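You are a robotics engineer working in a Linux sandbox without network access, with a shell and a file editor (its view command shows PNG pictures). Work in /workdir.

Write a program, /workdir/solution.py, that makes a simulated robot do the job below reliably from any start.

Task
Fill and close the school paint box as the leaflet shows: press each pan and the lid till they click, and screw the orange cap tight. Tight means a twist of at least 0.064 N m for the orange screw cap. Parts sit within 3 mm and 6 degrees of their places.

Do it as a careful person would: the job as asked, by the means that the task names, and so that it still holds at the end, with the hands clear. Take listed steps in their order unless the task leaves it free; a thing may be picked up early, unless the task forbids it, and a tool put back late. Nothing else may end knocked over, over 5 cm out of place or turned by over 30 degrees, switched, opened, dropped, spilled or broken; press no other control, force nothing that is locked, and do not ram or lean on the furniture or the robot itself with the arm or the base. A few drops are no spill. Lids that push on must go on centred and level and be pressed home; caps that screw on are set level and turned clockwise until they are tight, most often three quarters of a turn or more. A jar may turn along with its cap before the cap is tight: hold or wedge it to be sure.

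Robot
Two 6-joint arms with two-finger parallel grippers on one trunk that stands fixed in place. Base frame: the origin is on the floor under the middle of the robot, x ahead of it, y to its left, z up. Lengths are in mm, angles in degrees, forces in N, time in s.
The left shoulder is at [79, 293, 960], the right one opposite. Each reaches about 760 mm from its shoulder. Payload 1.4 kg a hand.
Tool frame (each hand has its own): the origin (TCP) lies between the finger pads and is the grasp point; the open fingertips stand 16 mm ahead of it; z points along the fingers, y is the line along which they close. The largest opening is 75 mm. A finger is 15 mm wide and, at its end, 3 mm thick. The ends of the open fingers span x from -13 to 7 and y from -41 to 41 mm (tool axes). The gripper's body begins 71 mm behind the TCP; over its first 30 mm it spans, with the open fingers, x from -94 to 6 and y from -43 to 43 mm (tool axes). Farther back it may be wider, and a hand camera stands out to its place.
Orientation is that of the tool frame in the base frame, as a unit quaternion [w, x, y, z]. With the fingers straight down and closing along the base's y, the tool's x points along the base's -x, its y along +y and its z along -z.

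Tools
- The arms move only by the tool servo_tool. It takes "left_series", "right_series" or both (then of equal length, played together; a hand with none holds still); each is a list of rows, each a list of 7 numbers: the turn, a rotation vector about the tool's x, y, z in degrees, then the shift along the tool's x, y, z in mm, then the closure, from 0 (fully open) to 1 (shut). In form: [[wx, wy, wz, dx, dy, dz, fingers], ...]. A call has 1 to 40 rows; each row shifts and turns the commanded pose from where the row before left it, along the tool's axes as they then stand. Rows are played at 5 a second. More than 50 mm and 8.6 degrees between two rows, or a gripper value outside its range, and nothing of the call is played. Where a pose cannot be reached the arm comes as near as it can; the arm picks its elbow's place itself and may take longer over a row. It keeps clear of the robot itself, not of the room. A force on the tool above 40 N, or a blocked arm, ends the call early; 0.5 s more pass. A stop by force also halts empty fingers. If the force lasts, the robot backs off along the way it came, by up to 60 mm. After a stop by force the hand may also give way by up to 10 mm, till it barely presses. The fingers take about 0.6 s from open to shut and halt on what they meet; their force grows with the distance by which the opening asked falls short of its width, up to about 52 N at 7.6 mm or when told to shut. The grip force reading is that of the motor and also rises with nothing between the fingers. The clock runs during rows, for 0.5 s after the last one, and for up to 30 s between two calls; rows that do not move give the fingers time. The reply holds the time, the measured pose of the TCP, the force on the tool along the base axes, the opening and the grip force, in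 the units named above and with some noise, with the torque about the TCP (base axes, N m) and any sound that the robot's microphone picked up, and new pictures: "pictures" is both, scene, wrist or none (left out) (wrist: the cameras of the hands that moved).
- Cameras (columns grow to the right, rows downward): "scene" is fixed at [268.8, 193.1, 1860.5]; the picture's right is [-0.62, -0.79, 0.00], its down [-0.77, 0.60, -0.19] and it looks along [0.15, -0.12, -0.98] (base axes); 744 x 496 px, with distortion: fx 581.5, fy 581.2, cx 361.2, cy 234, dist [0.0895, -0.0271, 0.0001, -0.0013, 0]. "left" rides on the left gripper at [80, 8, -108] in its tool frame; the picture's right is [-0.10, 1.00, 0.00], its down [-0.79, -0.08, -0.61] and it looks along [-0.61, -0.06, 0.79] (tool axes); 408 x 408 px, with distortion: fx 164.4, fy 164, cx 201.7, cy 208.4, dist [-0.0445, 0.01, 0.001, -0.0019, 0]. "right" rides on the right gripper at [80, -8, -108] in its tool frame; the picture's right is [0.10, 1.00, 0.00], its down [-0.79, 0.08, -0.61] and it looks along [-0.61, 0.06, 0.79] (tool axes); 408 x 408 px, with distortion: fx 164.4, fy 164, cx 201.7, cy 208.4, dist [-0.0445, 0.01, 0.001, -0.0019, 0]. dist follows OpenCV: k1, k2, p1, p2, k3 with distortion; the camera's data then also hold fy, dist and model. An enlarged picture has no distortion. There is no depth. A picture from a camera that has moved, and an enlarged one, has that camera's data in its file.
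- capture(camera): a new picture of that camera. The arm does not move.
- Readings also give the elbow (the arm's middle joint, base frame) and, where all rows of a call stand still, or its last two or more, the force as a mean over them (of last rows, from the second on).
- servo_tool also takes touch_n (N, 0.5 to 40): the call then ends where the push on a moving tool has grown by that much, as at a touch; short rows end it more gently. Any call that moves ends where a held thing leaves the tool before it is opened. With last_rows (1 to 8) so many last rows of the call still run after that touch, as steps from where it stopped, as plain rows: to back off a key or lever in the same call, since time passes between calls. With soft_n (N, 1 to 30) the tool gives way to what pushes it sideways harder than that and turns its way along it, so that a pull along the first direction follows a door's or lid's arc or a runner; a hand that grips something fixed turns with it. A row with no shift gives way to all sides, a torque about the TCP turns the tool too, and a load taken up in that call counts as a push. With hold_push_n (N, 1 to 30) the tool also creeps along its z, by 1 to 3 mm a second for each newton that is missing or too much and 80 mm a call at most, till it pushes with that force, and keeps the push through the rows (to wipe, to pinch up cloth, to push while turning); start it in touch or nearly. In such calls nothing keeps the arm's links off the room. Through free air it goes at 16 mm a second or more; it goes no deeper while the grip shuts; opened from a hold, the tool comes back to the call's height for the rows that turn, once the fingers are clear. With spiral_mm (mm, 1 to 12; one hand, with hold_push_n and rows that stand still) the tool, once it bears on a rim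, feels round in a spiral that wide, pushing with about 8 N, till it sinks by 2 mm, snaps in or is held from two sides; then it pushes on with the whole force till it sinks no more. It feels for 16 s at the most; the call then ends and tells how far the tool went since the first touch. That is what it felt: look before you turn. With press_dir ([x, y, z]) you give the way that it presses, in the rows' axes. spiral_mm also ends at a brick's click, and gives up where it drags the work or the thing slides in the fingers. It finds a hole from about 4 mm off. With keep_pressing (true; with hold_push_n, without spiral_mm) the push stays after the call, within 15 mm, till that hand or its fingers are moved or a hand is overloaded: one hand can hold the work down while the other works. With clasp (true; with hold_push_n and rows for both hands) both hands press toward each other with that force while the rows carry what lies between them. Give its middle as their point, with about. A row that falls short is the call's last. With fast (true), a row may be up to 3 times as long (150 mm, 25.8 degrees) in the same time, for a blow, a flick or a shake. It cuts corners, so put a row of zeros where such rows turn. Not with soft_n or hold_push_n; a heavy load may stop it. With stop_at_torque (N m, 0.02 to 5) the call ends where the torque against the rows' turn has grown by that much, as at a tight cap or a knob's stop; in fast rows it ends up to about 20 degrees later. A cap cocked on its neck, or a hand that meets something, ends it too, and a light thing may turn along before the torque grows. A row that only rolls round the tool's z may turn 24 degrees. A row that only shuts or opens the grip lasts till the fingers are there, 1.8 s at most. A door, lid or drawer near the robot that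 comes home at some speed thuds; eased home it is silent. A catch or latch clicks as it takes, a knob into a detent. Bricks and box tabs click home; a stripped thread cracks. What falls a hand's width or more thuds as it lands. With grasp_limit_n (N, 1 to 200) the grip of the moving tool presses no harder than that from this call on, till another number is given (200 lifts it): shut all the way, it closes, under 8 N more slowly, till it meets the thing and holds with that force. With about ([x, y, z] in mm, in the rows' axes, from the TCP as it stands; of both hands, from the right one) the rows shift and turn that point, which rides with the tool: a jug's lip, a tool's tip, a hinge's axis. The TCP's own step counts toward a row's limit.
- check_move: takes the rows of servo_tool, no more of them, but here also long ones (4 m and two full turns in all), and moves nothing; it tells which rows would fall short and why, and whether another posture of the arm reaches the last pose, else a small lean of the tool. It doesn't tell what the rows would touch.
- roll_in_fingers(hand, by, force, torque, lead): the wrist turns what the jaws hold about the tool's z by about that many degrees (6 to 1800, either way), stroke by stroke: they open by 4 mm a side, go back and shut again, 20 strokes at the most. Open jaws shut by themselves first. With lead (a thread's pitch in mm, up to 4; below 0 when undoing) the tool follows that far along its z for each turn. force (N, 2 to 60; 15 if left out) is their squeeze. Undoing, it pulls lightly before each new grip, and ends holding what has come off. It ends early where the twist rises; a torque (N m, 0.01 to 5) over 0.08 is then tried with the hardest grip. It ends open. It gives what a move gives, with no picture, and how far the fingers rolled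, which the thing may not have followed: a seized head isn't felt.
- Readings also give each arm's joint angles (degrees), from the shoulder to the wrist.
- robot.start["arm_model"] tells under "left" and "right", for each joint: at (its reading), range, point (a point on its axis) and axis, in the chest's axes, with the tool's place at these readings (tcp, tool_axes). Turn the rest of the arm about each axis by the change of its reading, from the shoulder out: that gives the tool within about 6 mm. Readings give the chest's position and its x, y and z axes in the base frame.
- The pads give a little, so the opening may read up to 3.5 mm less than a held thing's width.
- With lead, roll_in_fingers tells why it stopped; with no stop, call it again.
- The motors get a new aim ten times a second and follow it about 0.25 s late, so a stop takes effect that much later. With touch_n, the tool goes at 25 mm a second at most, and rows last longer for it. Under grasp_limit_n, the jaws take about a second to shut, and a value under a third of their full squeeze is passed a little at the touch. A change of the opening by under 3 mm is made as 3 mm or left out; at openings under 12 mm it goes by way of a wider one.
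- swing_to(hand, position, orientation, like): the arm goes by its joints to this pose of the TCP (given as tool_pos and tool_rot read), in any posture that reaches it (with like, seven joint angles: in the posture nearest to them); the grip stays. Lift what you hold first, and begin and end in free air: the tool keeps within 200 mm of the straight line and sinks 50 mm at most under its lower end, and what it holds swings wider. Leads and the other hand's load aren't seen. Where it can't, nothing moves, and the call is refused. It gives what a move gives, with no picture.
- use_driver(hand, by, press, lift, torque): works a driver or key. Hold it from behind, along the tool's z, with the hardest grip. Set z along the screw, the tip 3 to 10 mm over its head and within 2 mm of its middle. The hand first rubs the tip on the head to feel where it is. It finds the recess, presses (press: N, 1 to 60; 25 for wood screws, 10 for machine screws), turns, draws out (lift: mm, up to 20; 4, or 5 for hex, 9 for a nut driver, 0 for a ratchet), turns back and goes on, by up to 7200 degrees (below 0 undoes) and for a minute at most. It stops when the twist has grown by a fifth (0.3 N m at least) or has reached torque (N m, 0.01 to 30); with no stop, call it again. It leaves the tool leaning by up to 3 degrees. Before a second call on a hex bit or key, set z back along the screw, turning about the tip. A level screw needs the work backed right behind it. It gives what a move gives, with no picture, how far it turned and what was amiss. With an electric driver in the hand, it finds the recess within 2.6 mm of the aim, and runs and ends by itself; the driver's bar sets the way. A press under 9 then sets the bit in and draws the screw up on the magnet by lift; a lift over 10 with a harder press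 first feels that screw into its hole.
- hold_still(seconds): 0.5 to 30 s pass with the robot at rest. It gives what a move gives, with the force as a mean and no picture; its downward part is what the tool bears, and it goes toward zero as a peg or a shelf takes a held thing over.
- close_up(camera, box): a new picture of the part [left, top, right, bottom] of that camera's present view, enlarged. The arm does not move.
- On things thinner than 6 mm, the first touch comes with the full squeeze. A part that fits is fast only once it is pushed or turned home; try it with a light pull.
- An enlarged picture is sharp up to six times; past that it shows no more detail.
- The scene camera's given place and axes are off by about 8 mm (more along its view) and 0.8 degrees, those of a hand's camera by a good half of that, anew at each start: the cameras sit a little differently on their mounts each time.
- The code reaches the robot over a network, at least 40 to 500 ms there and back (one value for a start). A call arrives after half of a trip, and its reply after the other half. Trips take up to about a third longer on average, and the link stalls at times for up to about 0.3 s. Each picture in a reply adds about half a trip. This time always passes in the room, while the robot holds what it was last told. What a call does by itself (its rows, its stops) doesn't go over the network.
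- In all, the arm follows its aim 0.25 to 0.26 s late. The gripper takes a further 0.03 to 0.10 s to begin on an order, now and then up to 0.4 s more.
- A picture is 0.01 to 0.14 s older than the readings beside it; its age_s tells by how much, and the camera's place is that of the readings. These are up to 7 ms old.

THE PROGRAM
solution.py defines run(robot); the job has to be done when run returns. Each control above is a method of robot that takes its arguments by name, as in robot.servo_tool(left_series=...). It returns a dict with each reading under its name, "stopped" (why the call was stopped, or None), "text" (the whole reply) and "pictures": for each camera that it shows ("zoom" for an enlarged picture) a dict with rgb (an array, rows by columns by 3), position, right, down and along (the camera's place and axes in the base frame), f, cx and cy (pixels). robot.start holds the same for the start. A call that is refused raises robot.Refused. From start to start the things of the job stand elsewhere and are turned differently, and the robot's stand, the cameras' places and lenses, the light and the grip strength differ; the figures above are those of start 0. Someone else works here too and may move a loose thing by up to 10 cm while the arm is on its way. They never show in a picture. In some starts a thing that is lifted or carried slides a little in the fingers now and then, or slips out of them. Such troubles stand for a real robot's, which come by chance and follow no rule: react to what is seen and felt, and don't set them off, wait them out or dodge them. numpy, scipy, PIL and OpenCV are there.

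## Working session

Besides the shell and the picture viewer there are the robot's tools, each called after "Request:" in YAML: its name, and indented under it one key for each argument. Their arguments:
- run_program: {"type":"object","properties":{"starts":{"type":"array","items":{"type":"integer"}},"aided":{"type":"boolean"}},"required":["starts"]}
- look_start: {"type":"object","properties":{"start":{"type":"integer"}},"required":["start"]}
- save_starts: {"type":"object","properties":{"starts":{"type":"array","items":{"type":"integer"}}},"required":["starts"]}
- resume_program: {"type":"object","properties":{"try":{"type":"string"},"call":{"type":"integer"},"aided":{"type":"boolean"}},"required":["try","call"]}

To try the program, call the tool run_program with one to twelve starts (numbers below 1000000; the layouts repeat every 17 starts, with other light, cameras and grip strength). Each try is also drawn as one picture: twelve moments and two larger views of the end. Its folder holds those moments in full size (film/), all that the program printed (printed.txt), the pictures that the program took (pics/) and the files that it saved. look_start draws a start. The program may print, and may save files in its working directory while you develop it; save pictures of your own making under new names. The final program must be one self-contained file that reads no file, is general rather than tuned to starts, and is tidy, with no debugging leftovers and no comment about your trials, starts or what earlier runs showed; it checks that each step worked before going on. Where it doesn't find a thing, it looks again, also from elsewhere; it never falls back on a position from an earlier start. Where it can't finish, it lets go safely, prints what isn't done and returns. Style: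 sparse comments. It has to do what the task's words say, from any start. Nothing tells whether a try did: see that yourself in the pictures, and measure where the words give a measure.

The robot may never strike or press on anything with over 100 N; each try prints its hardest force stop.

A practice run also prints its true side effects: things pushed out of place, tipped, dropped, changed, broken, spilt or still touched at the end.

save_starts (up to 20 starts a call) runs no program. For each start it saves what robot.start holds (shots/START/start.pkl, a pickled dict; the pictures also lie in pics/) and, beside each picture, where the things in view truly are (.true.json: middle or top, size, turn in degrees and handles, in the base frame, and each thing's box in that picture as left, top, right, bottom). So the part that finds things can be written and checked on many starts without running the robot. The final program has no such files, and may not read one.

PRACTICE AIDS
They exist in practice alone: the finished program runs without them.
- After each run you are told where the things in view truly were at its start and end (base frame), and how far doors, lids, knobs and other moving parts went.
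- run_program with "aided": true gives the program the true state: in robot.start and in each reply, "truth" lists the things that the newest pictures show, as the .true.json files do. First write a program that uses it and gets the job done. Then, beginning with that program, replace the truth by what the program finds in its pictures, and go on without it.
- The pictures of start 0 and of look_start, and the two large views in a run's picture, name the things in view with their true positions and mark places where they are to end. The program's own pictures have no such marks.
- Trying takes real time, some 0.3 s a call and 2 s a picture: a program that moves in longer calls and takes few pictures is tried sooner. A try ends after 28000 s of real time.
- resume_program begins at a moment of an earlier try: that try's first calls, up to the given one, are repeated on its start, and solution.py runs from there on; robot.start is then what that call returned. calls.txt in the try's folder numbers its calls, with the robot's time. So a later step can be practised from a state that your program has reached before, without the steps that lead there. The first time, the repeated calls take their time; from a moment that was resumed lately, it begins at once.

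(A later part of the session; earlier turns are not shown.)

```bash
cd /workdir && cat src/35_terrain.py src/40_shapes.py src/45_search.py src/46_spot.py
```

```text
# ---------------------------------------------------------------- what stands on the table

TABLE = -12.0
BOARD = np.array([[-155.0, -415.0], [125.0, 415.0]])


class Terrain:
    """The height of the table and of all that is on it, on a millimetre grid."""

    LOW, SIZE = np.array([-480, -720]), np.array([800, 1440])

    def __init__(self, height=None):
        self.height = np.full(self.SIZE, TABLE, np.float32) if height is None else height

    def copy(self):
        return Terrain(self.height.copy())

    def add(self, points):
        cells = (np.asarray(points)[:, :2] - self.LOW).round().astype(np.int32)
        low, high = np.clip(cells.min(0), 0, self.SIZE), np.clip(cells.max(0) + 1, 0, self.SIZE)
        patch = self.height[low[0]:high[0], low[1]:high[1]]
        if patch.size:
            cover = cv2.fillConvexPoly(np.zeros(patch.shape, np.uint8), cv2.convexHull((cells - low)[:, ::-1].copy()), 1)
            np.maximum(patch, np.max(np.asarray(points)[:, 2]), out=patch, where=cover > 0)

    def widened(self, margin, steps=0, drop=0.0):
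        """Everything grown sideways by margin, then by further steps of 2 mm that each lie lower by drop."""
        height = cv2.dilate(self.height, np.ones((2 * margin + 1,) * 2, np.uint8))
        for _ in range(steps):
            height = np.maximum(height, cv2.dilate(height, np.ones((5, 5), np.uint8)) - drop)
        return Terrain(height)

    def at(self, points):
        cells = np.clip((points[..., :2] - self.LOW + 0.5).astype(np.int32), 0, self.SIZE - 1)
        return self.height[cells[..., 0], cells[..., 1]]

    def clearance(self, points):
        return (points[..., 2] - self.at(points)).min(-1)


def furniture(box):
    """The fixed things around the empty box, whose pose in the base frame is given."""
    terrain = Terrain()
    terrain.add(corners((*BOARD[0], 0), (*BOARD[1], 0)))
    for height in range(0, 300, 10):  # the leaflet leans back on its stand
        terrain.add(corners((150 + height / 2, -320, 0), (320, 320, height + 10)))
    terrain.add(apply(inv(box), corners((-200, -520, 0), (150, 520, 895))))  # the robot's trunk
    for hand in HANDS:
        terrain.add(apply(inv(box), arm_root(hand) + corners((-55, -55, 0), (55, 55, 80))))
    terrain.add(corners((*-BOX_HALF, 0), (*BOX_HALF, 6)))
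    for side, (near, far) in itertools.product((-1, 1), (((72, -120), BOX_HALF), ((-75, 117), BOX_HALF))):
        terrain.add(corners((*near, 0), (*far, 12)) * (side, side, 1))
    for centre, size, kind in box_tops():
        if kind > 0:
            terrain.add(centre + corners((*-size / 2, 0), (*size / 2, 0)))
    return terrain


# ---------------------------------------------------------------- the parts' shapes

class Solid:
    """A convex piece with rounded edges. Each edge point lies between two faces, with normals a and b."""

    sign, creased, vivid = 0, True, False

    def outline(self, eye):
        """The fields of Edges, and which of them are in sight, for eyes of shape (..., 3)."""
        sight = unit(eye[..., None, :] - self.base)
        a, b = (sight * self.a).sum(-1), (sight * self.b).sum(-1)
        ridge = unit(self.a + self.b)
        rim = a * b < 0
        out = unit(np.cross(self.along, sight))
        out *= np.sign((out * ridge).sum(-1, keepdims=True) + 1e-9)
        radius = np.broadcast_to(self.radius, len(self.base))
        points = self.base + radius[:, None] * np.where(rim[..., None], out, ridge)
        blur = np.where(rim, 0.12, 0.12 + 0.25 * radius)
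        crease = (np.minimum(a, b) > 0.3) & self.creased
        sign = np.where(rim & self.vivid, 3, self.sign)
        return points, np.broadcast_to(self.along, points.shape), out, sign, blur, rim | crease

    def hull(self):
        return self.base + self.a * np.max(self.radius) + self.b * np.max(self.radius)

    def crossing(self, eye, way, axes):
        first, last = ((self.centre + side * (self.half - 0.3) - eye)[..., axes] / way[..., axes] for side in (-1, 1))
        return np.minimum(first, last).max(-1), np.maximum(first, last).min(-1)


class Block(Solid):
    def __init__(self, size, radius, height=0.0, step=2.5, vivid=False):
        self.half, self.radius, self.centre, self.vivid = np.divide(size, 2), radius, height * Z, vivid
        rows = []
        for i, sa, sb in itertools.product(range(3), (-1, 1), (-1, 1)):
            along, a, b = np.roll(np.eye(3), -i, 0) * [[1], [sa], [sb]]
            n = round(2 * (self.half[i] - radius) / step)
            rows += [(self.centre + (a + b + along * (2 * k + 1 - n) / n) * (self.half - radius), along, a, b)
                     for k in range(n)]
        self.base, self.along, self.a, self.b = np.swapaxes(rows, 0, 1)

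    def faces(self):
        """For each way to pinch it: the closing axis, the width, and the half size of the face that the pads meet."""
        return [(axis, 2 * self.half[axis], self.half - 0.5 * np.max(self.radius)) for axis in range(3)]

    def hull(self):
        return self.centre + corners(-self.half, self.half)

    def hides(self, eye, points):
        enter, leave = self.crossing(eye, points - eye + 1e-9, [0, 1, 2])
        return (enter < leave) & (enter < 1)


class Drum(Solid):
    def __init__(self, width, length, radius, height=0.0, step=2.5, vivid=False):
        self.half, self.radius, self.centre, self.vivid = np.array([width, width, length]) / 2, radius, height * Z, vivid
        n = round(np.pi * width / step)
        self.a = np.tile(rot(Z, np.arange(n) * 2 * np.pi / n) @ X, (2, 1))
        self.b = np.repeat([Z, -Z], n, 0)
        self.base, self.along = self.centre + (self.a + self.b) * (self.half - radius), np.cross(Z, self.a)
        n = round(length / step)
        self.levels = np.tile((2 * np.arange(n) + 1 - n) / n * (length / 2 - radius), 2)

    def faces(self):
        return [(0, 2 * self.half[0], np.array([9, 2, self.half[2] - 0.5]))]

    def outline(self, eye):
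        toward = unit(eye * (1, 1, 0))[..., None, :]
        lean = np.minimum(self.half[0] / norm(eye[..., :2]), 1)[..., None, None]
        sides = np.repeat([-1, 1], len(self.levels) // 2)[:, None]
        out = lean * toward + np.sqrt(1 - lean ** 2) * sides * np.cross(Z, toward)
        points = self.centre + out * self.half[0] + self.levels[:, None] * Z
        steep = np.broadcast_to((norm(unit(eye)[..., :2]) > 0.3)[..., None], points.shape[:-1])
        flanks = points, np.broadcast_to(Z, points.shape), out, np.full(steep.shape, 3 * self.vivid), np.full(steep.shape, 0.25), steep
        return [np.concatenate(pair, eye.ndim - 1) for pair in zip(super().outline(eye), flanks)]

    def hides(self, eye, points):
        way = points - eye + 1e-9
        enter, leave = self.crossing(eye, way, [2])
        square = (way[..., :2] ** 2).sum(-1)
        nearest = -(eye * way)[..., :2].sum(-1) / square
        depth = ((self.half[0] - 0.3) ** 2 - ((eye + nearest[..., None] * way)[..., :2] ** 2).sum(-1)) / square
        chord = np.sqrt(np.maximum(depth, 0))
        enter, leave = np.maximum(enter, nearest - chord), np.minimum(leave, nearest + chord)
        return (enter < leave) & (enter < 1)


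class Lathe:
    """A slender piece turned about z, given as rows of height and radius. It is painted between its first two marks."""

    def __init__(self, profile, marks, step=2.5):
        self.heights, self.radii = np.transpose(profile)
        self.levels = np.tile(np.arange(self.heights[0] + 1, self.heights[-1], step), 2)
        self.marks, self.centre = np.repeat(marks, 3), 0 * Z

    def faces(self):
        return [(0, 2 * self.radii.max(), np.array([9, 1.5, 14]))]

    def hull(self):
        half = np.array([self.radii.max(), self.radii.max(), self.heights[-1]])
        return corners(-half, half)

    def outline(self, eye):
        toward = unit(eye * (1, 1, 0))[..., None, :]
        flank = np.repeat([-1, 1], len(self.levels) // 2)[:, None] * np.cross(Z, toward)
        ring = unit(toward + np.resize([-0.6, 0, 0.6], len(self.marks))[:, None] * np.cross(Z, toward))
        out, levels = np.concatenate([flank, ring], -2), np.r_[self.levels, self.marks]
        points = out * np.interp(levels, self.heights, self.radii)[:, None] + levels[:, None] * Z
        along = np.concatenate([0 * flank + Z, np.cross(Z, ring)], -2)
        out = np.concatenate([flank, 0 * ring + np.outer(np.sign(self.marks), Z)], -2)
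        seen = norm(unit(eye[..., None, :] - points)[..., :2]) > 0.3
        sign = np.broadcast_to(3 * (levels <= self.marks[3]), seen.shape)
        return points, along, out, sign, np.full(seen.shape, 0.2), seen

    def hides(self, eye, points):
        way = points - eye + 1e-9
        nearest = -(eye * way)[..., :2].sum(-1) / (way[..., :2] ** 2).sum(-1)
        spot = eye + nearest[..., None] * way
        return (nearest < 1) & (norm(spot[..., :2]) < np.interp(spot[..., 2], self.heights, self.radii, 0, 0))


class Shell(Block):
    """A block of clear, bluish plastic: only its rim shows, and it hides nothing."""

    sign, creased = 2, False

    def hides(self, eye, points):
        return np.zeros(points.shape[:-1], bool)


class Mouth:
    """The rim of a round opening in a face that looks up (side 1) or down (-1)."""

    def __init__(self, width, height, side, step=2.5):
        n = round(np.pi * width / step)
        self.out, self.side = rot(Z, np.arange(n) * 2 * np.pi / n) @ X, side
        self.points = height * Z + self.out * width / 2

    def outline(self, eye):
        seen = unit(eye[..., None, :] - self.points)[..., 2] * self.side > 0.25
        points, along, out = (np.broadcast_to(v, seen.shape + (3,)) for v in (self.points, np.cross(Z, self.out), self.out))
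        return points, along, out, np.full(seen.shape, -1), np.full(seen.shape, 0.15), seen

    @staticmethod
    def hides(eye, points):
        return np.zeros(points.shape[:-1], bool)


class Shape:
    """A part made of pieces, about the middle of its size. The turns leave it the same.

    It is held by its first piece, which the grip makes narrower by the share squash.
    """

    def __init__(self, name, size, pieces, turns, squash=0.0):
        self.name, self.half, self.pieces, self.turns = name, np.divide(size, 2), pieces, np.array(turns)
        self.squash = squash
        self.corners = corners(-self.half, self.half)
        self.rim = np.concatenate([np.linspace(a, b, int(norm(a - b) / 15) + 2) for a, b in itertools.combinations(self.corners, 2)
                                   if np.sum(a != b) == 1])
        self.solids = [piece for piece in pieces if not isinstance(piece, Mouth)]
        self.hulls = [piece.hull() for piece in self.solids]

    def outline(self, eye):
        parts = []
        for piece in self.pieces:
            *fields, seen = piece.outline(eye)
            for other in self.pieces:
                if other is not piece:
                    seen = seen & ~other.hides(eye[..., None, :], fields[0])
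            parts.append((*fields, seen))
        return [np.concatenate(field, eye.ndim - 1) for field in zip(*parts)]

    def edges(self, view, place):
        *fields, seen = self.outline((view.eye - place[:3, 3]) @ place[:3, :3])
        return Edges(*fields)[seen]

    def hides(self, place, eye, points):
        start, ends = (eye - place[:3, 3]) @ place[:3, :3], (points - place[:3, 3]) @ place[:3, :3]
        return np.any([piece.hides(start, ends) for piece in self.pieces], 0)


class Pan(Shape):
    """A white body with a cake of paint on top. The rim around the cake is brighter than what borders on it."""

    def __init__(self):
        body, cake = Block((22, 32, 13.5), 1.2, -0.75), Block((19.6, 29.6, 1.5), 0.7, 6.75)
        upper, foot = body.a[:, 2] + body.b[:, 2] > 0, cake.a[:, 2] + cake.b[:, 2] < 0
        body.sign, body.creased, cake.creased = upper * 1, ~upper, False
        cake.base[foot] += (cake.a + cake.b)[foot] * cake.radius
        cake.radius = cake.radius * ~foot
        super().__init__("pan", (22, 32, 15), [body, cake], spins(2))

    def outline(self, eye):
        points, along, out, sign, blur, seen = super().outline(eye)
        body, eye = self.pieces[0], eye[..., None, :]
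        beside = points + 0.6 * out
        on_rim = body.hides(eye, eye + 2 * (beside - eye)) & (np.arange(seen.shape[-1]) >= len(body.base))
        return points, along, out, np.where(on_rim, -1, sign), blur, seen


def spins(n):
    return list(rot(Z, np.arange(n) * 2 * np.pi / n))


ANY_WAY_UP = spins(2) + [turn @ rot(X, np.pi) for turn in spins(2)]
PAN = Pan()
WELL = Shape("well", (34, 34, 25.3), [Block((34, 34, 18), 3.9, -3.65), Drum(24, 7.3, 0.3, 9), Mouth(21.3, 12.65, 1)], spins(4))
DABBER = Shape("dabber", (36, 26, 18), [Block((36, 26, 18), 2.8, vivid=True)], ANY_WAY_UP, 0.17)
ERASER = Shape("eraser", (40, 18, 15), [Block((40, 18, 15), 2, vivid=True)], ANY_WAY_UP, 0.03)
CAP = Shape("cap", (31.7, 31.7, 12), [Drum(31.7, 12, 1.4, vivid=True)], spins(24))
BRUSH = Shape("brush", (9, 9, 152), [Lathe(((-76, 2.7), (-60, 3.5), (-40, 4.3), (34, 4.3), (45, 3.8), (56, 3.5), (62, 4.1),
                                             (66, 3.5), (71, 2.5), (76, 0.6)), (-76, 34, 56))], spins(24))
LID = Shape("lid", (150, 240, 35.4), [Block((12, 60, 14), 2, 24.7), Shell((149.8, 239.8, 35.4), 0.3, 0, 4)], spins(2))


# ---------------------------------------------------------------- finding a part's pose

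def turned_up(ups, step):
    """Orientations that bring each of these directions of a part to the top, at every yaw."""
    axis = np.cross(ups, Z) + 1e-6 * X
    upright = Rotation.from_rotvec(unit(axis) * np.arccos(np.clip(ups[:, 2:], -1, 1))).as_matrix()
    return (rot(Z, np.arange(0, 360, step) * DEG)[:, None] @ upright).reshape(-1, 3, 3)


def sphere(n):
    k = np.arange(n) + 0.5
    z = 1 - 2 * k / n
    return np.c_[np.sqrt(1 - z * z) * np.cos(2.39996 * k), np.sqrt(1 - z * z) * np.sin(2.39996 * k), z]


def angle_between(a, b, turns):
    """The least angle from orientations a to b, for a part that these turns leave unchanged."""
    trace = np.einsum("...ij,kij->...k", a, b @ turns)
    return np.arccos(np.clip((trace.max(-1) - 1) / 2, -1, 1))


def distinct(orientations, turns, apart, most=None):
    kept, left = [], np.arange(len(orientations))
    while len(left) and len(kept) != most:
        kept.append(left[0])
        left = left[angle_between(orientations[left], orientations[left[0]], turns) > apart]
    return np.array(kept)


class Patch:
    """How clearly edges of each direction show in a view around a point, as seen straight along the ray to it."""

    CELL, SIZE, WAYS = 0.75, 124, 8

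    def __init__(self, view, point):
        self.eye, self.point = view.eye, point
        self.ahead, self.distance = unit(point - view.eye), norm(point - view.eye)
        first = unit(np.cross(view.cam[:3, 1], self.ahead))
        self.axes = np.array([first, np.cross(self.ahead, first)])
        half = self.CELL * self.SIZE / 2
        uv = view.pixels(point + grid((-half, -half), (half, half), 0, self.CELL)[..., :2] @ self.axes)[0]
        blur = max(0.35 * self.CELL * view.f / self.distance, 0.1)
        rgb = view.sample(cv2.GaussianBlur(view.rgb, (0, 0), blur), uv)
        self.seen = cv2.erode((view.sample(view.clear, uv) > 0.99).astype(np.float32), np.ones((3, 3)))
        slopes = np.gradient(rgb, axis=(0, 1))
        whole = np.sqrt((slopes[0] ** 2 + slopes[1] ** 2).sum(-1)) + 1e-6
        floor = 3 * np.median(whole[self.seen > 0]) if self.seen.any() else 1
        self.maps = []
        for angle in np.arange(self.WAYS) * np.pi / self.WAYS:
            across = norm(np.cos(angle) * slopes[0] + np.sin(angle) * slopes[1])
            clear = (across ** 2 / (across ** 2 + floor ** 2) * (across / whole) ** 8).astype(np.float32)
            clear = cv2.GaussianBlur(cv2.dilate(clear, np.ones((3, 3))), (0, 0), 1)
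            self.maps.append((clear - 0.3) * self.seen)
        self.maps = np.array(self.maps).ravel()

    def scan(self, sketch, orientations, reach):
        """For each orientation the best score within reach, and the sideways shift that gives it."""
        points, along, _, _, _, seen = sketch.outline((self.eye - self.point) @ orientations)
        frames = np.swapaxes(orientations, 1, 2) @ np.c_[self.axes.T, self.ahead]
        order = np.argsort(~seen, 1, kind="stable")[:, :seen.sum(1).max()]
        points, along = (np.take_along_axis(v, order[..., None], 1) @ frames for v in (points, along))
        seen = np.take_along_axis(seen, order, 1) * norm(along[..., :2])
        cells = points[..., :2] / (1 + points[..., 2:] / self.distance) / self.CELL + self.SIZE / 2
        ways = np.round(np.arctan2(along[..., 0], -along[..., 1]) / np.pi * self.WAYS).astype(int) % self.WAYS
        steps = np.arange(-(reach // 1.5), reach // 1.5 + 1).astype(int) * 2
        shifts = np.array([s for s in itertools.product(steps, steps) if norm(s) * self.CELL <= reach])
        index = (ways * self.SIZE ** 2 + cells.round() @ (self.SIZE, 1)).astype(np.int32)
        weights = seen.astype(np.float32)
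        scores = np.array([(self.maps.take(index + s, mode="clip") * weights).sum(1) for s in shifts @ (self.SIZE, 1)])
        return scores.max(0), shifts[scores.argmax(0)] * self.CELL @ self.axes


@functools.cache
def orientations_of(sketch):
    """All ways in which a part can lie, and a factor that favours the flat ones."""
    flat = turned_up(np.r_[np.eye(3), -np.eye(3)], 7.5)
    every = np.r_[flat, turned_up(sphere(230), 360 / 27)]
    kept = distinct(every, sketch.turns, 5 * DEG)
    return every[kept], 1 + 0.08 * (kept < len(flat))


SKETCHES = {shape: Shape(shape.name, 2 * shape.half, pieces, turns) for shape, pieces, turns in (
    (PAN, [Block((21.5, 31.5, 14.2), 1, 0, 4.5)], ANY_WAY_UP),
    (WELL, [Block((34, 34, 18), 3.9, -3.65, 5), Drum(24, 7.3, 0.3, 9, 5), Mouth(21.3, 12.65, 1, 5)], spins(4)),
    (DABBER, [Block((36, 26, 18), 2.8, 0, 4.5)], ANY_WAY_UP),
    (ERASER, [Block((40, 18, 15), 2, 0, 4.5)], ANY_WAY_UP),
    (CAP, [Drum(31.7, 12, 1.4, 0, 4)], spins(24) + [turn @ rot(X, np.pi) for turn in spins(24)]))}


def search(shape, views, patches, reach=9.0):
    """The best fit of a shape that lies any way up near the patches' point."""
    sketch = SKETCHES[shape]
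    ways, favour = orientations_of(sketch)
    scores, shifts = map(np.array, zip(*(patch.scan(sketch, ways, reach) for patch in patches)))
    order, fits = np.argsort(-scores.sum(0) * favour), []
    axes = np.array([patch.axes for patch in patches])
    for k in order[distinct(ways[order], sketch.turns, 20 * DEG, 5)]:
        seen = np.einsum("vij,vj->vi", axes, shifts[:, k])
        shift = np.linalg.lstsq(np.r_[axes.reshape(-1, 3), 0.15 * np.eye(3)], np.r_[seen.ravel(), 0, 0, 0])[0]
        rest = np.array([(s - a.T @ a @ shift) @ v.cam[:3, :2] for s, a, v in zip(shifts[:, k], axes, views)])
        for flip in (np.eye(3), rot(X, np.pi))[:1 + (shape is PAN)]:
            fits.append(Fit(shape.edges, views, pose(ways[k] @ flip, patches[0].point + shift), sigmas(5, 10),
                            (2.5, 1.5, 1, 0.7), slack=1.5, shifts=rest))
    return max(fits, key=lambda fit: fit.merit)


def unhidden(shape, terrain, held=False):
    """A model that gives those edges of a shape that the terrain does not hide. A held one is posed in tool axes."""
    def model(view, place):
        edges, closing = shape.edges(view, place), place[1, :3]
        edges.points = edges.points - held * shape.squash * np.outer(edges.points @ closing, closing)
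        points, eye = apply(view.frame @ place, edges.points), apply(view.frame, [view.eye])
        path = points[:, None] + unit(eye - points)[:, None] * np.arange(2, 30, 3)[:, None]
        return edges[terrain.clearance(path) > 0]
    return model


def seat_fit(shape, terrain, views, place):
    """How well a part shows right at a place, going only by those of its edges whose look is known."""
    def model(view, _):
        edges = unhidden(shape, terrain)(view, place)
        return edges[edges.sign != 0]
    return Fit(model, views, place, sigmas((0.7, 0.7, 1.2), 1.2), (3, 2, 1.5, 1, 0.7))


def track(shape, view, place, spread, axis, model=None, reach=12):
    """Finds a part near where it was, when it may have shifted, and turned a little about an axis."""
    model, reaches = model or shape.edges, (4, 3, 2, 1, 0.7) if shape in SKETCHES else (9, 6, 4, 3, 2, 1)
    fits = [Fit(model, [view], place, spread, reaches)]
    if fits[0].share < 0.85:
        if shape in SKETCHES:
            ways = rot(axis, np.arange(-24, 25, 6) * DEG) @ place[:3, :3]
            scores, shifts = Patch(view, place[:3, 3]).scan(SKETCHES[shape], ways, reach)
            starts = [pose(ways[k], place[:3, 3] + shifts[k]) for k in np.argsort(-scores)[:2]]
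        else:
            starts = [moved(place, (0, 0, 0, *axis * angle * DEG)) for angle in (-18, -12, -6, 6, 12, 18)]
            starts += [moved(place, way * reach * 0.7) for way in spins(6) @ view.cam[:3, 0]]
        fits += [Fit(model, [view], start, 2 * spread, reaches, place) for start in starts]
    return max(fits, key=lambda fit: fit.merit)


def enclosed_spots(view, middle, reach, cell=1.25):
    """Points near the middle that edges surround as they would a small part, each with a score up to 1."""
    points = grid(middle[:2] - reach, middle[:2] + reach, 5, cell)
    rgb, seen = top_view(view, points)
    if not seen.any():
        return []
    seen = ndimage.binary_erosion(seen, iterations=4)
    slopes = np.gradient(cv2.GaussianBlur(np.log(rgb + 12), (0, 0), 0.8), axis=(0, 1))
    whole = np.sqrt((slopes[0] ** 2 + slopes[1] ** 2).sum(-1)) + 1e-9
    floor, sides = max(4 * np.quantile(whole[seen], 0.4), 0.025) if seen.any() else 1, []
    for angle in np.arange(16) * np.pi / 8:
        way = np.array([np.cos(angle), np.sin(angle)])
        across = norm(way[0] * slopes[0] + way[1] * slopes[1])
        clear = (across ** 2 / (across ** 2 + floor ** 2) * (across / whole) ** 2 * seen).astype(np.float32)
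        ray = np.zeros((41, 41), np.uint8)
        ray[tuple((20 + np.outer(np.arange(5, 24) / cell, way)).round().astype(int).T)] = 1
        sides.append(cv2.dilate(clear, ray, borderValue=0))
    score = cv2.GaussianBlur(np.sort(sides, 0)[:6].mean(0), (0, 0), 4 / cell)
    peaks = (score == ndimage.maximum_filter(score, 25)) & (score > 0.12)
    return list(zip(score[peaks], points[peaks]))


def streak(view, middle, reach, channel, height):
    """The longest slender patch of strong red (channel 0), or of blue (2) beside the box: its length and its pose."""
    points = grid(middle[:2] - reach, middle[:2] + reach, height, 1.0)
    rgb, seen = top_view(view, points)
    if not seen.any():
        return 0, None
    rgb = rgb / np.median(rgb[seen] / rgb[seen].mean(-1, keepdims=True), 0)
    rival = rgb[..., 1:].max(-1) if channel == 0 else rgb[..., 0]
    ground = view.on_plane(view.pixels(points)[0], 5)
    beside = (abs(ground[..., :2]) > BOX_HALF + 6).any(-1) | (channel == 0)
    strong = seen & (rgb[..., channel] > 1.5 * rival + 4) & beside & ((points[..., 0] < 140) | (abs(points[..., 1]) > 280))
    labels, count = ndimage.label(ndimage.binary_opening(strong, iterations=2))
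    best = 0, None
    for k in range(1, count + 1):
        spots = points[labels == k]
        spread, axes = np.linalg.eigh(np.cov(spots[:, :2].T))
        width, length = np.sqrt(12 * spread)
        if length > max(2.4 * width, 45, best[0]) and width < 28:
            best = length, pose(rot(Z, np.arctan2(axes[1, 1], axes[0, 1])), spots.mean(0))
    return best


def cake_line(view, place):
    """How deep the dark line is that a cake on this pan's top would draw inside the rim, as a share of the brightness."""
    depths = []
    for out, along in ((X, Y), (-X, Y), (Y, X), (-Y, X)):
        points = 6 * Z + np.linspace(-0.7, 0.7, 40)[:, None] * along * PAN.half + out * PAN.half
        rgb, seen = top_view(view, apply(place, points + np.arange(-4.5, 0.1, 0.15)[:, None, None] * out))
        if seen.all():
            level = rgb.mean((1, 2))
            brim = np.minimum(np.maximum.accumulate(level), np.maximum.accumulate(level[::-1])[::-1])
            depths.append((brim - level).max() / level.max())
    return max(depths, default=0.0)


# For the two long parts: the colour channel and height of their streak, and their likely poses in its frame.
STREAKS = {BRUSH: (0, 14.0, [pose(rot(Y, way * np.pi / 2), (21 * way, 0, -2)) for way in (1, -1)]),
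           LID: (2, 45.0, [pose(rot(Z, np.pi / 2) @ rot(X, lean * DEG), (0, 0, -28)) for lean in (0, -3, 3)])}


def fit_long(shape, views, point):
    channel, height, poses = STREAKS[shape]
    places = [streak(view, point, 110, channel, height)[1] for view in views]
    fits = [Fit(shape.edges, views, place @ way, sigmas(8, 4), (10, 8, 6, 4, 3, 2, 1.2), slack=1.5)
            for place in places if place is not None for way in poses]
    return max(fits, key=lambda fit: fit.merit, default=None)


HUES = {DABBER: (1.0, 0.82, 0.2), ERASER: (0.22, 0.62, 0.4), CAP: (1.0, 0.45, 0.18)}
PAINTS = {"white": (1.0, 1.0, 1.0), "yellow": (1.03, 0.84, 0.22), "orange": (1.0, 0.48, 0.22),
          "red": (0.78, 0.21, 0.22), "pink": (0.98, 0.57, 0.73), "purple": (0.45, 0.29, 0.66),
          "blue": (0.24, 0.37, 0.76), "teal": (0.19, 0.58, 0.63), "green": (0.26, 0.59, 0.3),
          "brown": (0.47, 0.32, 0.25), "grey": (0.58, 0.58, 0.63), "black": (0.24, 0.24, 0.25)}


def shows_hue(view, point, hue):
    rgb, seen = top_view(view, grid(point[:2] - 15, point[:2] + 15, point[2], 1.0))
    rgb = rgb[seen] / surroundings(view, point)
    chroma = rgb / (rgb.sum(-1, keepdims=True) + 1e-3) - 1 / 3
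    return np.sum((norm(chroma) > 0.08) & (unit(chroma) @ unit(hue - np.mean(hue)) > 0.95)) > 60


def paint_seen(view, place):
    """The colour of a pan's cake, with its white rim as 1, or None if the view does not show it."""
    colour = face_colour(view, place, PAN)
    rim, seen = top_view(view, apply(place, Edges.rectangle(6 * Z, (21, 31), 0, 1.0).points)[None])
    if colour is None or seen.mean() < 0.5:
        return None
    grey = surroundings(view, place[:3, 3])
    return colour / grey * grey.mean() / np.quantile(rim[seen].mean(-1), 0.87)


def identify(views, point):
    """The small part that lies at the point, as its shape and fit, or None."""
    patches, fits = [Patch(view, point) for view in views], {}
    for reach, shape in itertools.product((9, 18), SKETCHES):
        if shape not in HUES or any(shows_hue(view, point, HUES[shape]) for view in views):
            fit = search(shape, views, patches, reach)
            fits[shape] = max(fit, fits.get(shape, fit), key=lambda f: f.merit)
        found = max(fits, key=lambda s: fits[s].merit)
        if fits[found].share > (0.65 if shape is CAP else 0.85):
            break
    fit = fits[found]
    if fit.share < 0.6:
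        return None
    if found in (PAN, CAP) and is_flipped(found, views, fit):
        fit = Fit(found.edges, views, fit.pose @ pose(rot(X, np.pi)), sigmas(5, 10), (2.5, 1.5, 1, 0.7),
                  slack=1.5, shifts=fit.shifts)
    return found, fit


def face_colour(view, place, shape):
    """The colour in the middle of a part's top, or None if the view does not show it."""
    top = apply(place, grid(-0.5 * shape.half, 0.5 * shape.half, shape.half[2], 1.0))
    rgb, seen = top_view(view, top)
    if seen.mean() > 0.5 and unit(view.eye - place[:3, 3]) @ place[:3, 2] > 0.3:
        return np.median(rgb[seen], 0)
    return None


def is_flipped(shape, views, fit):
    """Whether top and bottom are mistaken for each other: a pan's top has its cake, and a cap is dark inside."""
    votes = []
    for (k, view), side in itertools.product(enumerate(views), (1, -1)):
        place = fit.seen_by(view, k) @ pose(rot(X, (side < 0) * np.pi))
        colour = face_colour(view, place, shape)
        if colour is None:
            continue
        around = surroundings(view, place[:3, 3])
        if shape is CAP:
            votes.append(side if colour[0] > 0.45 * around[0] else -side)
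        elif np.ptp(colour / around) > 0.25 * (colour / around).max():
            votes.append(3 * side)
        else:
            votes.append(side * np.clip(cake_line(view, place) / 0.02 - 1, -1, 3))
    return sum(votes) < 0 if votes else shape is CAP and fit.pose[2, 2] < 0


def surroundings(view, point):
    """The colour of the grey ground around a part."""
    ring = rot(Z, np.arange(60) * 6 * DEG) @ X * np.array([24, 28, 32])[:, None, None]
    rgb, seen = top_view(view, ring + point)
    return np.median(rgb[seen], 0) + 1 if seen.any() else np.full(3, 128.0)
```

```bash
cd /workdir && cat src/50_arm.py src/55_grasp.py src/57_steps.py src/58_plan.py
```

```text
# ---------------------------------------------------------------- one arm

STIFFNESS = np.array([80e3, 80e3, 80e3, 10e3, 10e3, 10e3])  # N mm per radian
JOINT_LOW, JOINT_HIGH = np.array([[-100, -25, 25, -76, -75, -113], [100, 100, 160, 76, 75, 113]]) * DEG
# The corners of the gripper's body and of its camera, and how far each has to stay from the middle of the trunk.
BULK = np.r_[corners((-96, -46, -105), (8, 46, -66)), corners((80, -20, -124), (101, 20, -99))]
KEEP_OFF = np.repeat((175.0, 152.0), 8)


def camera_pose(pic):
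    axes = Rotation.from_matrix(np.transpose([pic["right"], pic["down"], pic["along"]]))
    return pose(axes.as_matrix(), pic["position"])


def between(a, b, shares):
    step, shares = gap(a, b), np.asarray(shares)[:, None]
    return pose(Rotation.from_rotvec(shares * step[3:]).as_matrix() @ a[:3, :3], a[:3, 3] + shares * step[:3])


class Arm:
    """Moves and looks with one arm. Poses given to it are true ones, in the box's frame."""

    def __init__(self, robot, hand, box):
        self.robot, self.hand, self.clicks = robot, hand, 0
        self.note(robot.start)
        self.aim, self.asked = self.read, self.opening
        self.goal, self.trim, self.adrift, self.parked = self.q, np.zeros(6), True, False
        self.cal = Calibration(hand, box, inv(self.read) @ camera_pose(robot.start["pictures"][hand]))

    def note(self, reply):
        w, x, y, z = reply[self.hand + "_tool_rot"]
        self.read = pose(Rotation.from_quat([x, y, z, w]).as_matrix(), reply[self.hand + "_tool_pos"])
        self.q = joints(self.hand, self.read)[0]
        self.opening = reply[self.hand + "_gripper_width"]
        self.reply = reply
        self.listen(reply)

    def listen(self, reply):
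        self.clicks += any(line.startswith("heard") and "snap" in line for line in reply["text"].splitlines())

    @property
    def tool(self):
        return self.cal.tool(self.q)

    def room(self, tool):
        """Joint readings for tool poses, and the margin to the arm's limits (mm or degrees; below 0: out of reach)."""
        q, spare = self.cal.joints(tool)
        bulk = apply(chain(self.hand, q)[0], BULK)[..., :2]
        trunk = (norm(np.maximum(abs(bulk) - (0, 260), 0)) - KEEP_OFF).min(-1)
        return q, np.min([np.minimum(q - JOINT_LOW, JOINT_HIGH - q).min(-1) / DEG, spare, trunk], 0)

    def play(self, qs, opening=None, may_stop=False, **options):
        """Runs through these joint commands, one a row. If it may stop, returns why it did, or None."""
        self.asked = self.asked if opening is None else opening
        closure, aims, last = float(np.clip(1 - self.asked / OPEN, 0, 1)), [], self.aim
        for aim in chain(self.hand, np.asarray(qs))[0]:
            step = gap(last, aim)
            n = int(max(norm(step[:3]) / 48, norm(step[3:]) / (8.4 * DEG))) + 1
            aims += list(between(last, aim, np.arange(1, n + 1) / n))
            last = aim
        for first in range(0, len(aims), 40):
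            part = np.array(aims[first:first + 40])
            steps = inv(np.r_[[self.aim], part[:-1]]) @ part
            rows = np.c_[log(steps) / DEG, steps[:, :3, 3], np.full(len(part), closure)].round(5)
            self.note(self.robot.servo_tool(**{self.hand + "_series": rows.tolist()}, **options))
            self.aim = part[-1]
            stop = self.reply["stopped"] or ("out of reach" if "out of reach" in self.reply["text"] else None)
            if stop:
                self.aim, self.goal, self.trim, self.adrift = self.read, self.q, np.zeros(6), True
                if may_stop:
                    return stop
                raise Setback(stop)
        return None

    def anchor(self):
        """Sets the commanded pose outright: at the start and after a stop it is known only roughly."""
        x, y, z, w = Rotation.from_matrix(self.read[:3, :3]).as_quat().tolist()
        with contextlib.suppress(self.robot.Refused):
            reply = self.robot.swing_to(hand=self.hand, position=self.read[:3, 3].tolist(), orientation=[w, x, y, z],
                                        like=self.reply[self.hand + "_joint angles"])
            self.aim, self.goal, self.trim, self.adrift = self.read, self.q, np.zeros(6), False
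            self.note(reply)

    def follow(self, qs, opening=None, rest=1, **options):
        self.goal = qs[-1]
        return self.play(np.r_[qs, [qs[-1]] * rest].reshape(-1, 6) + self.trim if rest else qs + self.trim,
                         opening, **options)

    def line(self, start, end, pace):
        step = gap(start, end)
        n = int(max(norm(step[:3]) / pace, norm(step[3:]) / (7 * DEG))) + 1
        return self.cal.joints(between(start, end, np.arange(1, n + 1) / n))[0]

    def slide(self, *tools, pace=20, **options):
        """Goes straight from pose to pose, by pace mm a row."""
        stops = (self.cal.tool(self.goal),) + tools
        return self.follow(np.concatenate([self.line(a, b, pace) for a, b in zip(stops, stops[1:])]), **options)

    def settle(self, within=0.7, tries=3):
        """Makes up for what the soft joints fall short of their goal."""
        for _ in range(tries):
            miss = gap(self.tool, self.cal.tool(self.goal))
            if norm(miss[:3]) < within and norm(miss[3:]) < 0.8 * DEG:
                break
            self.trim = self.trim + 0.8 * (self.goal - self.q)
            self.follow([self.goal])

    def nudge(self, step):
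        """Adds a small step to all commands that follow."""
        tool = self.cal.tool(self.goal)
        self.trim = self.trim + self.cal.joints(moved(tool, step))[0] - self.cal.joints(tool)[0]

    def load(self, force, at, moment=(0, 0, 0)):
        """How far beyond its goal each joint must be sent for the tool to push with this force at a point."""
        wrench = np.r_[force, moment + np.cross(at - self.cal.tool(self.goal)[:3, 3], force)]
        return jacobian(self.hand, self.goal).T @ wrench / STIFFNESS

    def press(self, at, forces):
        """Pushes down at a point, harder and harder, until something clicks."""
        trim, clicks = self.trim, self.clicks
        for force in forces:
            self.trim = trim + self.load(-force * Z, at)
            if self.follow([self.goal], rest=2, may_stop=True) or self.clicks > clicks:
                break
        self.goal, self.trim = self.q, np.zeros(6)

    def dip(self, height, depth=0.0):
        """Rises by height and sinks slowly to depth below the goal: then friction acts alike each time."""
        tool = self.cal.tool(self.goal)
        levels = np.r_[np.multiply(height, (0.5, 1, 1))[:3 * (height > 0)], np.arange(height - 1.5, -depth, -1.5), -depth]
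        self.follow(self.cal.joints(pose(tool[:3, :3], tool[:3, 3] + np.outer(levels, Z)))[0])

    def touch_down(self):
        for _ in range(6):
            height = self.tool[2, 3]
            self.slide(raised(self.cal.tool(self.goal), -5), pace=2.6)
            if height - self.tool[2, 3] < 2.5:
                break

    def let_go(self, opening):
        """Takes the strain out of the arm, so that it drags nothing along, and opens the fingers."""
        self.goal = self.q
        self.trim = self.load(-0.7 * Z, self.tool[:3, 3])
        self.follow([self.goal], rest=0, may_stop=True)
        for _ in range(3):
            self.grip(opening, 2, may_stop=True)
            if self.opening > opening - 1.5:
                break
        self.trim = np.zeros(6)

    def rise(self, height, **options):
        self.slide(backed(self.cal.tool(self.goal), height), pace=12, **options)

    def grip(self, opening, rows=1, **options):
        return self.play([joints(self.hand, self.aim)[0]] * rows, opening, **options)

    def look(self, points=None, margin=0.0):
        """An enlarged picture that holds the points, or the whole view."""
        lens, box = self.robot.start["pictures"][self.hand], np.array([0, 0, 408, 408])
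        if points is not None:
            local = apply(inv(self.cal.camera(self.q)), np.reshape(points, (-1, 3)))
            depth = np.maximum(local[:, 2:], 20)
            flat = np.clip(local[:, :2] / depth, -1.5, 1.5)
            uv = flat * (1 + lens["dist"][0] * (flat ** 2).sum(1, keepdims=True)) * lens["f"] + (lens["cx"], lens["cy"])
            pad = margin * lens["f"] / depth * (1 + (flat ** 2).sum(1, keepdims=True))
            low, high = np.clip((uv - pad).min(0), 0, 408), np.clip((uv + pad).max(0), 0, 408)
            half = np.clip((high - low).max() / 2, 34, 204)
            middle = np.clip((low + high) / 2, half, 408 - half)
            box = np.r_[middle - half, middle + half]
        reply = self.robot.close_up(camera=self.hand, box=[int(b) for b in box])
        self.listen(reply)
        pic = reply["pictures"]["zoom"]
        q = joints(self.hand, camera_pose(pic) @ inv(self.cal.seat))[0]
        view = View(pic, self.cal.camera(q))
        view.q, view.arm, view.tool, view.opening = q, self, self.cal.tool(q), self.opening
        view.block_fingers(view.tool, self.opening)
        return view

    def travel(self, tool, terrain, carried=None, opening=None, above=35.0):
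        """Goes to a pose in free air. An empty hand that is stopped on the way rises and sets out once more."""
        self.cal.unpin()
        for last in (carried is not None, True):
            if self.adrift:
                self.anchor()
            self.trim = np.zeros(6)
            if not self.follow(self.route(tool, terrain, carried, opening, above), opening, may_stop=not last):
                return
            self.slide(moved(self.tool, (25, 0, 50)), may_stop=True)

    def route(self, tool, terrain, carried, opening, above):
        """The way by the joints to a pose, with the shoulder raised to stay above everything."""
        end = self.cal.joints(tool)[0]
        rough = self.cal.tool(self.goal + np.linspace(0, 1, 30)[:, None] * (end - self.goal))
        steps = gap(rough[:-1], rough[1:])
        n = int(np.maximum(norm(steps[:, :3]) / 40, norm(steps[:, 3:]) / (8 * DEG)).sum()) + 2
        qs = self.goal + np.linspace(0, 1, n + 1)[:, None] * (end - self.goal)
        points = hand_points(max(self.asked, opening or 0))
        points = points if carried is None else np.r_[points, carried]
        swept = apply(self.cal.tool(qs), points)
        clear = terrain.clearance(swept)
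        way = np.r_[0, np.cumsum(norm(np.diff(swept, axis=0)).max(1))]
        wanted = np.minimum(above, np.minimum(clear[0] + 0.5 * way, clear[-1] + 0.5 * (way[-1] - way)))
        lift = np.maximum(wanted - clear, 0)
        lift[1:-1] = np.maximum(lift, 0.6 * ndimage.maximum_filter1d(lift, 3))[1:-1]
        qs[:, 1] -= lift / np.maximum(norm(chain(self.hand, qs)[0][:, :2, 3] - arm_root(self.hand)[:2]) - 60, 120)
        return qs[1:]

    def vantages(self, target, distance, terrain, slant=20.0, above=25.0):
        """Tool poses that see the target slant degrees off the fingers' direction, their lines of sight and costs."""
        yaw, tilt = np.meshgrid(np.arange(-135, 136, 15), np.arange(-30, 46, 7.5))
        turns = facing(yaw.ravel(), tilt.ravel())
        spot = self.cal.seat[:3, 3] + distance * (rot(Y, -slant * DEG) @ Z)
        tools = pose(turns, target - turns @ spot)
        q, margin = self.room(tools)
        good = (margin > 0) & (terrain.clearance(apply(tools, hand_points(self.asked))) > above)
        sight = unit(target - (tools @ self.cal.seat)[:, :3, 3])
        return tools[good], sight[good], abs(q - self.goal).max(-1)[good] / (300 * DEG) + 1.2 * np.exp(-margin[good] / 10)

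    def find_fingers(self):
        """Learns the camera's seat from the open fingers in its picture."""
        mount = self.cal.mount()
        view = self.look(apply(self.tool, finger_sections(OPEN)[:, :3].reshape(-1, 3)), 6)
        view.cam, view.clear[2:-2, 2:-2] = mount, 1
        shift = carry_over(view.eye, np.zeros(3))
        outline = finger_outline(OPEN)
        fit = Fit(lambda *_: outline, [view], np.eye(4), shift @ np.diag(sigmas(5, 0.4) ** 2) @ shift.T,
                  (8, 6, 4, 3, 2, 1, 0.7, 0.5))
        if fit.share > 0.65:
            self.cal.add_mount(inv(fit.pose) @ mount, shift.T @ fit.info @ shift / 2)
        return fit.share > 0.65

    def find_box(self, view, edges, learn=True):
        """Corrects the view's camera pose by the box's edges in it. Returns whether they were found."""
        shift = carry_over(view.eye, np.zeros(3))
        doubt = shift @ self.cal.doubt(view.q) @ shift.T
        fit = Fit(lambda *_: edges, [view], np.eye(4), 4 * doubt, (4, 3, 2, 1, 1))
        if fit.share < 0.85 and fit.count > 150:
            for start in box_guesses(view, 50, 2.0)[:3]:
                wide = Fit(lambda *_: edges, [view], start, 9 * doubt + np.diag(sigmas(4, 1) ** 2), (8, 6, 4, 2, 1, 1), np.eye(4))
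                fit = max(fit, wide, key=lambda f: f.support)
        view.fit = fit
        if fit.share < 0.75 or fit.support < 60:
            return False
        shift = carry_over(view.eye, fit.pose[:3, 3])
        view.cam = inv(fit.pose) @ view.cam
        if learn:
            self.cal.add_camera(view.q, view.cam, shift.T @ fit.info @ shift)
        view.tool = view.cam @ inv(self.cal.mount())
        return True


# ---------------------------------------------------------------- ways to hold a part

PAD = np.array([(x, 0, z) for z in np.arange(TIP - 0.5, 3, -1.0) for x in np.arange(-16, 6, 1.0)
                if np.interp(-z, -FINGER[:, 0], FINGER[:, 1]) < x < 5])
NIP = np.array([0, 0, TIP - 4.5])
TURN_STEP = 7.5


YAWS, TILTS = np.arange(-180, 180, 15), np.arange(-37.5, 53, TURN_STEP)
RESTS = turned_up(np.r_[np.eye(3), -np.eye(3)], 15)  # row 6 * yaw + face


def tightness(clearance):
    return np.where(clearance > 1, 2 * np.exp(-(np.maximum(clearance, 1) - 1) / 1.5), np.inf)


def settling(shape, up):
    """For directions in a part's frame that point up: the face that ends on top, and a cost for the fall onto it."""
    reach = np.sort(abs(up) / shape.half, -1)
    axis = (abs(up) / shape.half).argmax(-1)
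    face = axis + 3 * (np.take_along_axis(up, axis[..., None], -1)[..., 0] < 0)
    slope, tall = reach[..., 1] / reach[..., 2], shape.half[axis] / shape.half.min()
    return face, np.where((slope < 0.56) & (tall < 2.7), 3 * slope + 0.5 * (tall - 1), np.inf), slope < 0.01


class Grasps:
    """Tool poses in a part's frame that pinch its body, with the width held and a cost for a poor hold.

    The stances are the pairs of a grasp and a tilt of the hand with which the part can be put on flat ground.
    """

    def __init__(self, shape):
        rows = [row for face in shape.pieces[0].faces() for row in self.pinches(shape, *face)]
        self.tools, self.widths, self.costs = map(np.array, zip(*rows))
        self.kinds = np.array([np.argmax(angle_between(RESTS, rest, shape.turns) < DEG) for rest in RESTS])
        hands, holds = facing(0, TILTS), inv(self.tools)
        turns = hands @ holds[:, None, :3, :3]
        face, fall, level = settling(shape, turns[..., 2, :])
        lowest = (apply(holds, np.concatenate(shape.hulls)) @ hands[:, 2].T).min(1)
        cost = fall + tightness((hand_points(30) @ hands[:, 2].T).min(0) - lowest)
        self.grasp, self.tilt = pairs = np.nonzero(np.isfinite(cost))
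        self.stance_costs, self.level = cost[pairs].astype(np.float32), level[pairs]
        nearness = np.einsum("pij,rij->pr", turns[pairs], RESTS) - 9 * (np.arange(len(RESTS)) % 6 != face[pairs][:, None])
        self.rests = self.kinds[(nearness.argmax(1) + 6 * YAWS[:, None] // 15) % len(RESTS)]

    @staticmethod
    def pinches(shape, axis, width, flat):
        close, u, v = np.roll(np.eye(3), -axis, 0)
        spots = [0 * X] + [way * k for way in (u, v, -u, -v) for k in abs(way) @ flat - np.arange(-1, 8, 1.5) if k > 1]
        sides = (1,) if (shape.turns @ close @ close).min() < -0.99 else (1, -1)
        hand = hand_points(width)
        for side, angle in itertools.product(sides, np.arange(0, 360, TURN_STEP) * DEG):
            ahead = rot(close, angle) @ u
            turn = np.c_[np.cross(side * close, ahead), side * close, ahead]
            for spot in spots + [-ahead * k for k in (-3, 2, 5, 8, 11)]:
                pad = (PAD - NIP) @ turn.T + spot
                touch = np.clip((flat - abs(pad)).min(1) / 2 + 0.5, 0, 1)
                middle = touch @ pad / max(touch.sum(), 1)
                cost = 3 * max(0, 1 - touch.sum() / min(90, 2 * (flat @ u) * (flat @ v))) + norm(middle[:2]) / 8
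                if cost < 2.6:
                    tool = pose(turn, shape.pieces[0].centre + spot - turn @ NIP)
                    points = apply(tool, hand)
                    if not any((abs(points - piece.centre) < piece.half + (1, 1, 3)).all(1).any() for piece in shape.solids[1:]):
                        yield tool, width, cost


grasps_of = functools.cache(Grasps)


def way_out(tool):
    """The direction nearest to straight up in which the open fingers can leave a part."""
    closing = tool[..., :3, 1]
    return unit(Z - closing * closing[..., 2:])


def backed(tool, distance):
    return pose(tool[..., :3, :3], tool[..., :3, 3] + distance * way_out(tool))


def strain(arm, tools, widths, terrain, gaps, spare=0.0):
    """The cost of having the tool at these poses: infinite if out of reach or if the hand does not fit in.

    The hand has to fit with the jaws opened past the widths by each of the gaps but the last, which is only wished for.
    """
    widths, cost = np.broadcast_to(widths, tools.shape[:-2]), np.full(tools.shape[:-2], np.inf)
    margin, down = np.full(cost.shape, -1.0), tools[..., 2, 2] < -0.5
    margin[down] = arm.room(tools[down])[1] - spare
    for width in np.unique(widths):
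        some = (margin > 0) & (widths == width)
        poses = tools[some]
        *needed, wished = (terrain.clearance(apply(poses, hand_points(min(width + extra, OPEN)))) for extra in gaps)
        cost[some] = (tightness(np.min(needed, 0)) + np.minimum(tightness(wished) / 2, 1.2) + 2 * np.exp(-margin[some] / 5)
                      + 2 * (1 + poses[:, 2, 2]) + 4 * abs(poses[:, 2, 1]))
    return cost


# ---------------------------------------------------------------- the leaflet's steps

# goal: the part's pose in the box; depth: how far it goes into its place; grip: the squeeze that it is held with.
Step = collections.namedtuple("Step", "name shape goal depth grip")
ACROSS = rot(Z, np.pi / 2)
STEPS = [Step(colour + " pan", PAN, pose(ACROSS, (x, y, 12.5)), 5, 40)
         for colour, (x, y) in zip(PAINTS, itertools.product(PAN_ROWS, PAN_COLUMNS))]
STEPS += [Step("water well", WELL, pose(None, (39, -88, 16.5)), 9.2, 25),
          Step("cap", CAP, pose(None, (39, -88, 30)), 6.5, 15),
          Step("brush", BRUSH, pose(rot(X, -np.pi / 2), (BRUSH_LINE, 28, 16.4)), 8, 15),
          Step("eraser", ERASER, pose(ACROSS, (-51, -88, 11.4)), 5, 15),
          Step("dabber", DABBER, pose(ACROSS, (-9, -88, 13)), 6, 8),
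          Step("lid", LID, pose(None, (0, 0, 26.3)), 3.3, 50)]
CLICKING = (PAN, LID)


# ---------------------------------------------------------------- planning transfers

TRANSFER = 3.5  # the cost of picking a part up once more
# place: the part's pose; grasp: the tool's pose in its frame; hold: its pose in tool axes once it is pinched.
Pick = collections.namedtuple("Pick", "cost arm place grasp hold width")


def slant(tools):
    """The cost of fitting a part in with the hand leaning, when the camera sees the box at a flat angle."""
    return (np.arccos(np.clip(-tools[..., 2, 2], -1, 1)) / (30 * DEG)) ** 3


def free_spots(terrain, shape, near, most=14):
    """Places on the board with room to put a part down, beginning with those nearest to a point."""
    room = int(norm(np.sort(shape.half)[1:])) + 7
    spots = grid(BOARD[0] + room, BOARD[1] - room, 0, 6.0).reshape(-1, 3)
    spots = spots[terrain.widened(room).at(spots) < 1]
    spots, kept = spots[np.argsort(norm(spots - near))], []
    while len(spots) and len(kept) < most:
        kept.append(spots[0])
        spots = spots[norm(spots - spots[0]) > 35 + 4 * len(kept)]
    return np.reshape(kept, (-1, 3))


class Plan:
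    """The cheapest chain of transfers that takes a part to its goal.

    On the way the part may be put down on the board, to be turned over or taken up by the other hand.
    togo holds the cost that remains from each free spot and way of resting there.
    """

    def __init__(self, arms, terrain, shape, goal):
        self.arms, self.shape, self.grasps = arms, shape, grasps_of(shape)
        self.terrain, self.roomy, self.goals = terrain, terrain.widened(3), goal @ pose(shape.turns)
        self.spots = free_spots(terrain, shape, apply(inv(arms[0].cal.box), [(430, 0, 752)])[0])
        grasps, turns = self.grasps, facing(YAWS[:, None], TILTS)
        tools = self.goals[:, None] @ grasps.tools
        self.finish = np.array([(strain(arm, tools, grasps.widths, terrain, (1, 7), 2) + slant(tools)).min(0) for arm in arms])
        tools = pose(turns, self.spots[:, None, None] + 16 * Z - turns @ NIP)
        hands = np.array([strain(arm, tools, grasps.widths.max(), self.roomy, (10, 16), 6) for arm in arms], np.float32)
        stances = hands[..., grasps.tilt] + grasps.stance_costs
        self.togo = np.full((len(self.spots), len(RESTS)), np.inf, np.float32)
        for _ in range(4):
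            self.onward = self.best_for_grasps((stances + self.togo[:, grasps.rests]).min((1, 2), initial=np.inf))
            held = np.minimum(self.finish, self.onward) + grasps.costs + TRANSFER
            taken = (stances[..., grasps.level] + held[:, None, None, grasps.grasp[grasps.level]]).min(0)
            for togo, costs in zip(self.togo, taken):
                np.minimum.at(togo, grasps.rests[:, grasps.level].ravel(), costs.ravel().astype(np.float32))

    def best_for_grasps(self, costs):
        best = np.full(self.finish.shape, np.inf)
        for row, values in zip(best, costs):
            np.minimum.at(row, self.grasps.grasp, values.astype(float))
        return best

    def first_grasp(self, place, direct=True, shun=()):
        """The best way to pick the part up. Where it is hard to get at, the hand may come in a little askew."""
        grasps, places, options = self.grasps, place @ pose(self.shape.turns), []
        square = places[:, None] @ grasps.tools
        later = (np.minimum(self.finish, self.onward) if direct else self.onward) + grasps.costs
        for twist, lean in itertools.product((0, -5, 5, -10, 10), (0, -2.5, 2.5)):
            turns = rot(Z, twist * DEG) @ square[..., :3, :3] @ rot(Y, lean * DEG)
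            tools = pose(turns, square[..., :3, 3] + (square[..., :3, :3] - turns) @ NIP)
            now = np.array([strain(arm, tools, grasps.widths, self.roomy, (0, 7, 14)) for arm in self.arms])
            costs = now + later[:, None] + abs(twist) / 8
            for arm, failed in shun:
                costs[self.arms.index(arm)] += 0.5 + 2.5 * np.exp(-(norm(turns - failed[:3, :3]).max(-1) / 0.4) ** 2)
            best = side, turn, k = np.unravel_index(costs.argmin(), costs.shape)
            options.append(Pick(costs[best], self.arms[side], places[turn], inv(places[turn]) @ tools[turn, k],
                                inv(grasps.tools[k]), grasps.widths[k]))
            if len(options) == 1 and now[best] < 3.5 and np.isfinite(costs[best]):
                break
        pick = min(options, key=lambda option: option.cost)
        if not np.isfinite(pick.cost):
            raise Failure(f"no hand can take the {self.shape.name} to its place")
        return pick

    def to_goal(self, arm, hold, width):
        """The cost of taking the held part to its goal, and its pose there."""
        tools = self.goals @ inv(hold)
        costs = strain(arm, pose(None, Z) @ tools, width, self.terrain, (0, 7), -3) + slant(tools)
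        return costs.min(), self.goals[costs.argmin()]

    def to_spot(self, part):
        """The cost of going on by way of the board, and the held part's pose as it is put down there."""
        arm, hold, width = part.holder, part.hold, part.width
        closing = hold[1, :3]
        turns = RESTS[:, None] @ rot(closing, np.arange(-45, 46, TURN_STEP) * DEG)
        face, fall, _ = settling(self.shape, turns[..., 2, :])
        rest, lean = np.nonzero((face == np.arange(len(RESTS))[:, None] % 6) & np.isfinite(fall) & (abs(turns @ closing)[..., 2] < 0.3))
        turns = turns[rest, lean]
        heights = -(turns[:, 2] @ np.concatenate(self.shape.hulls).T).min(1)
        places = pose(turns, self.spots[:, None] + heights[:, None] * Z)
        costs = strain(arm, places @ inv(hold), width, self.roomy, (0, 10, 16), 2) + fall[rest, lean]
        costs += np.minimum(self.togo[:, self.grasps.kinds[rest]], 99)
        if not np.isfinite(costs).any():
            return np.inf, part.pose
        return costs.min(), places[np.unravel_index(costs.argmin(), costs.shape)]
```

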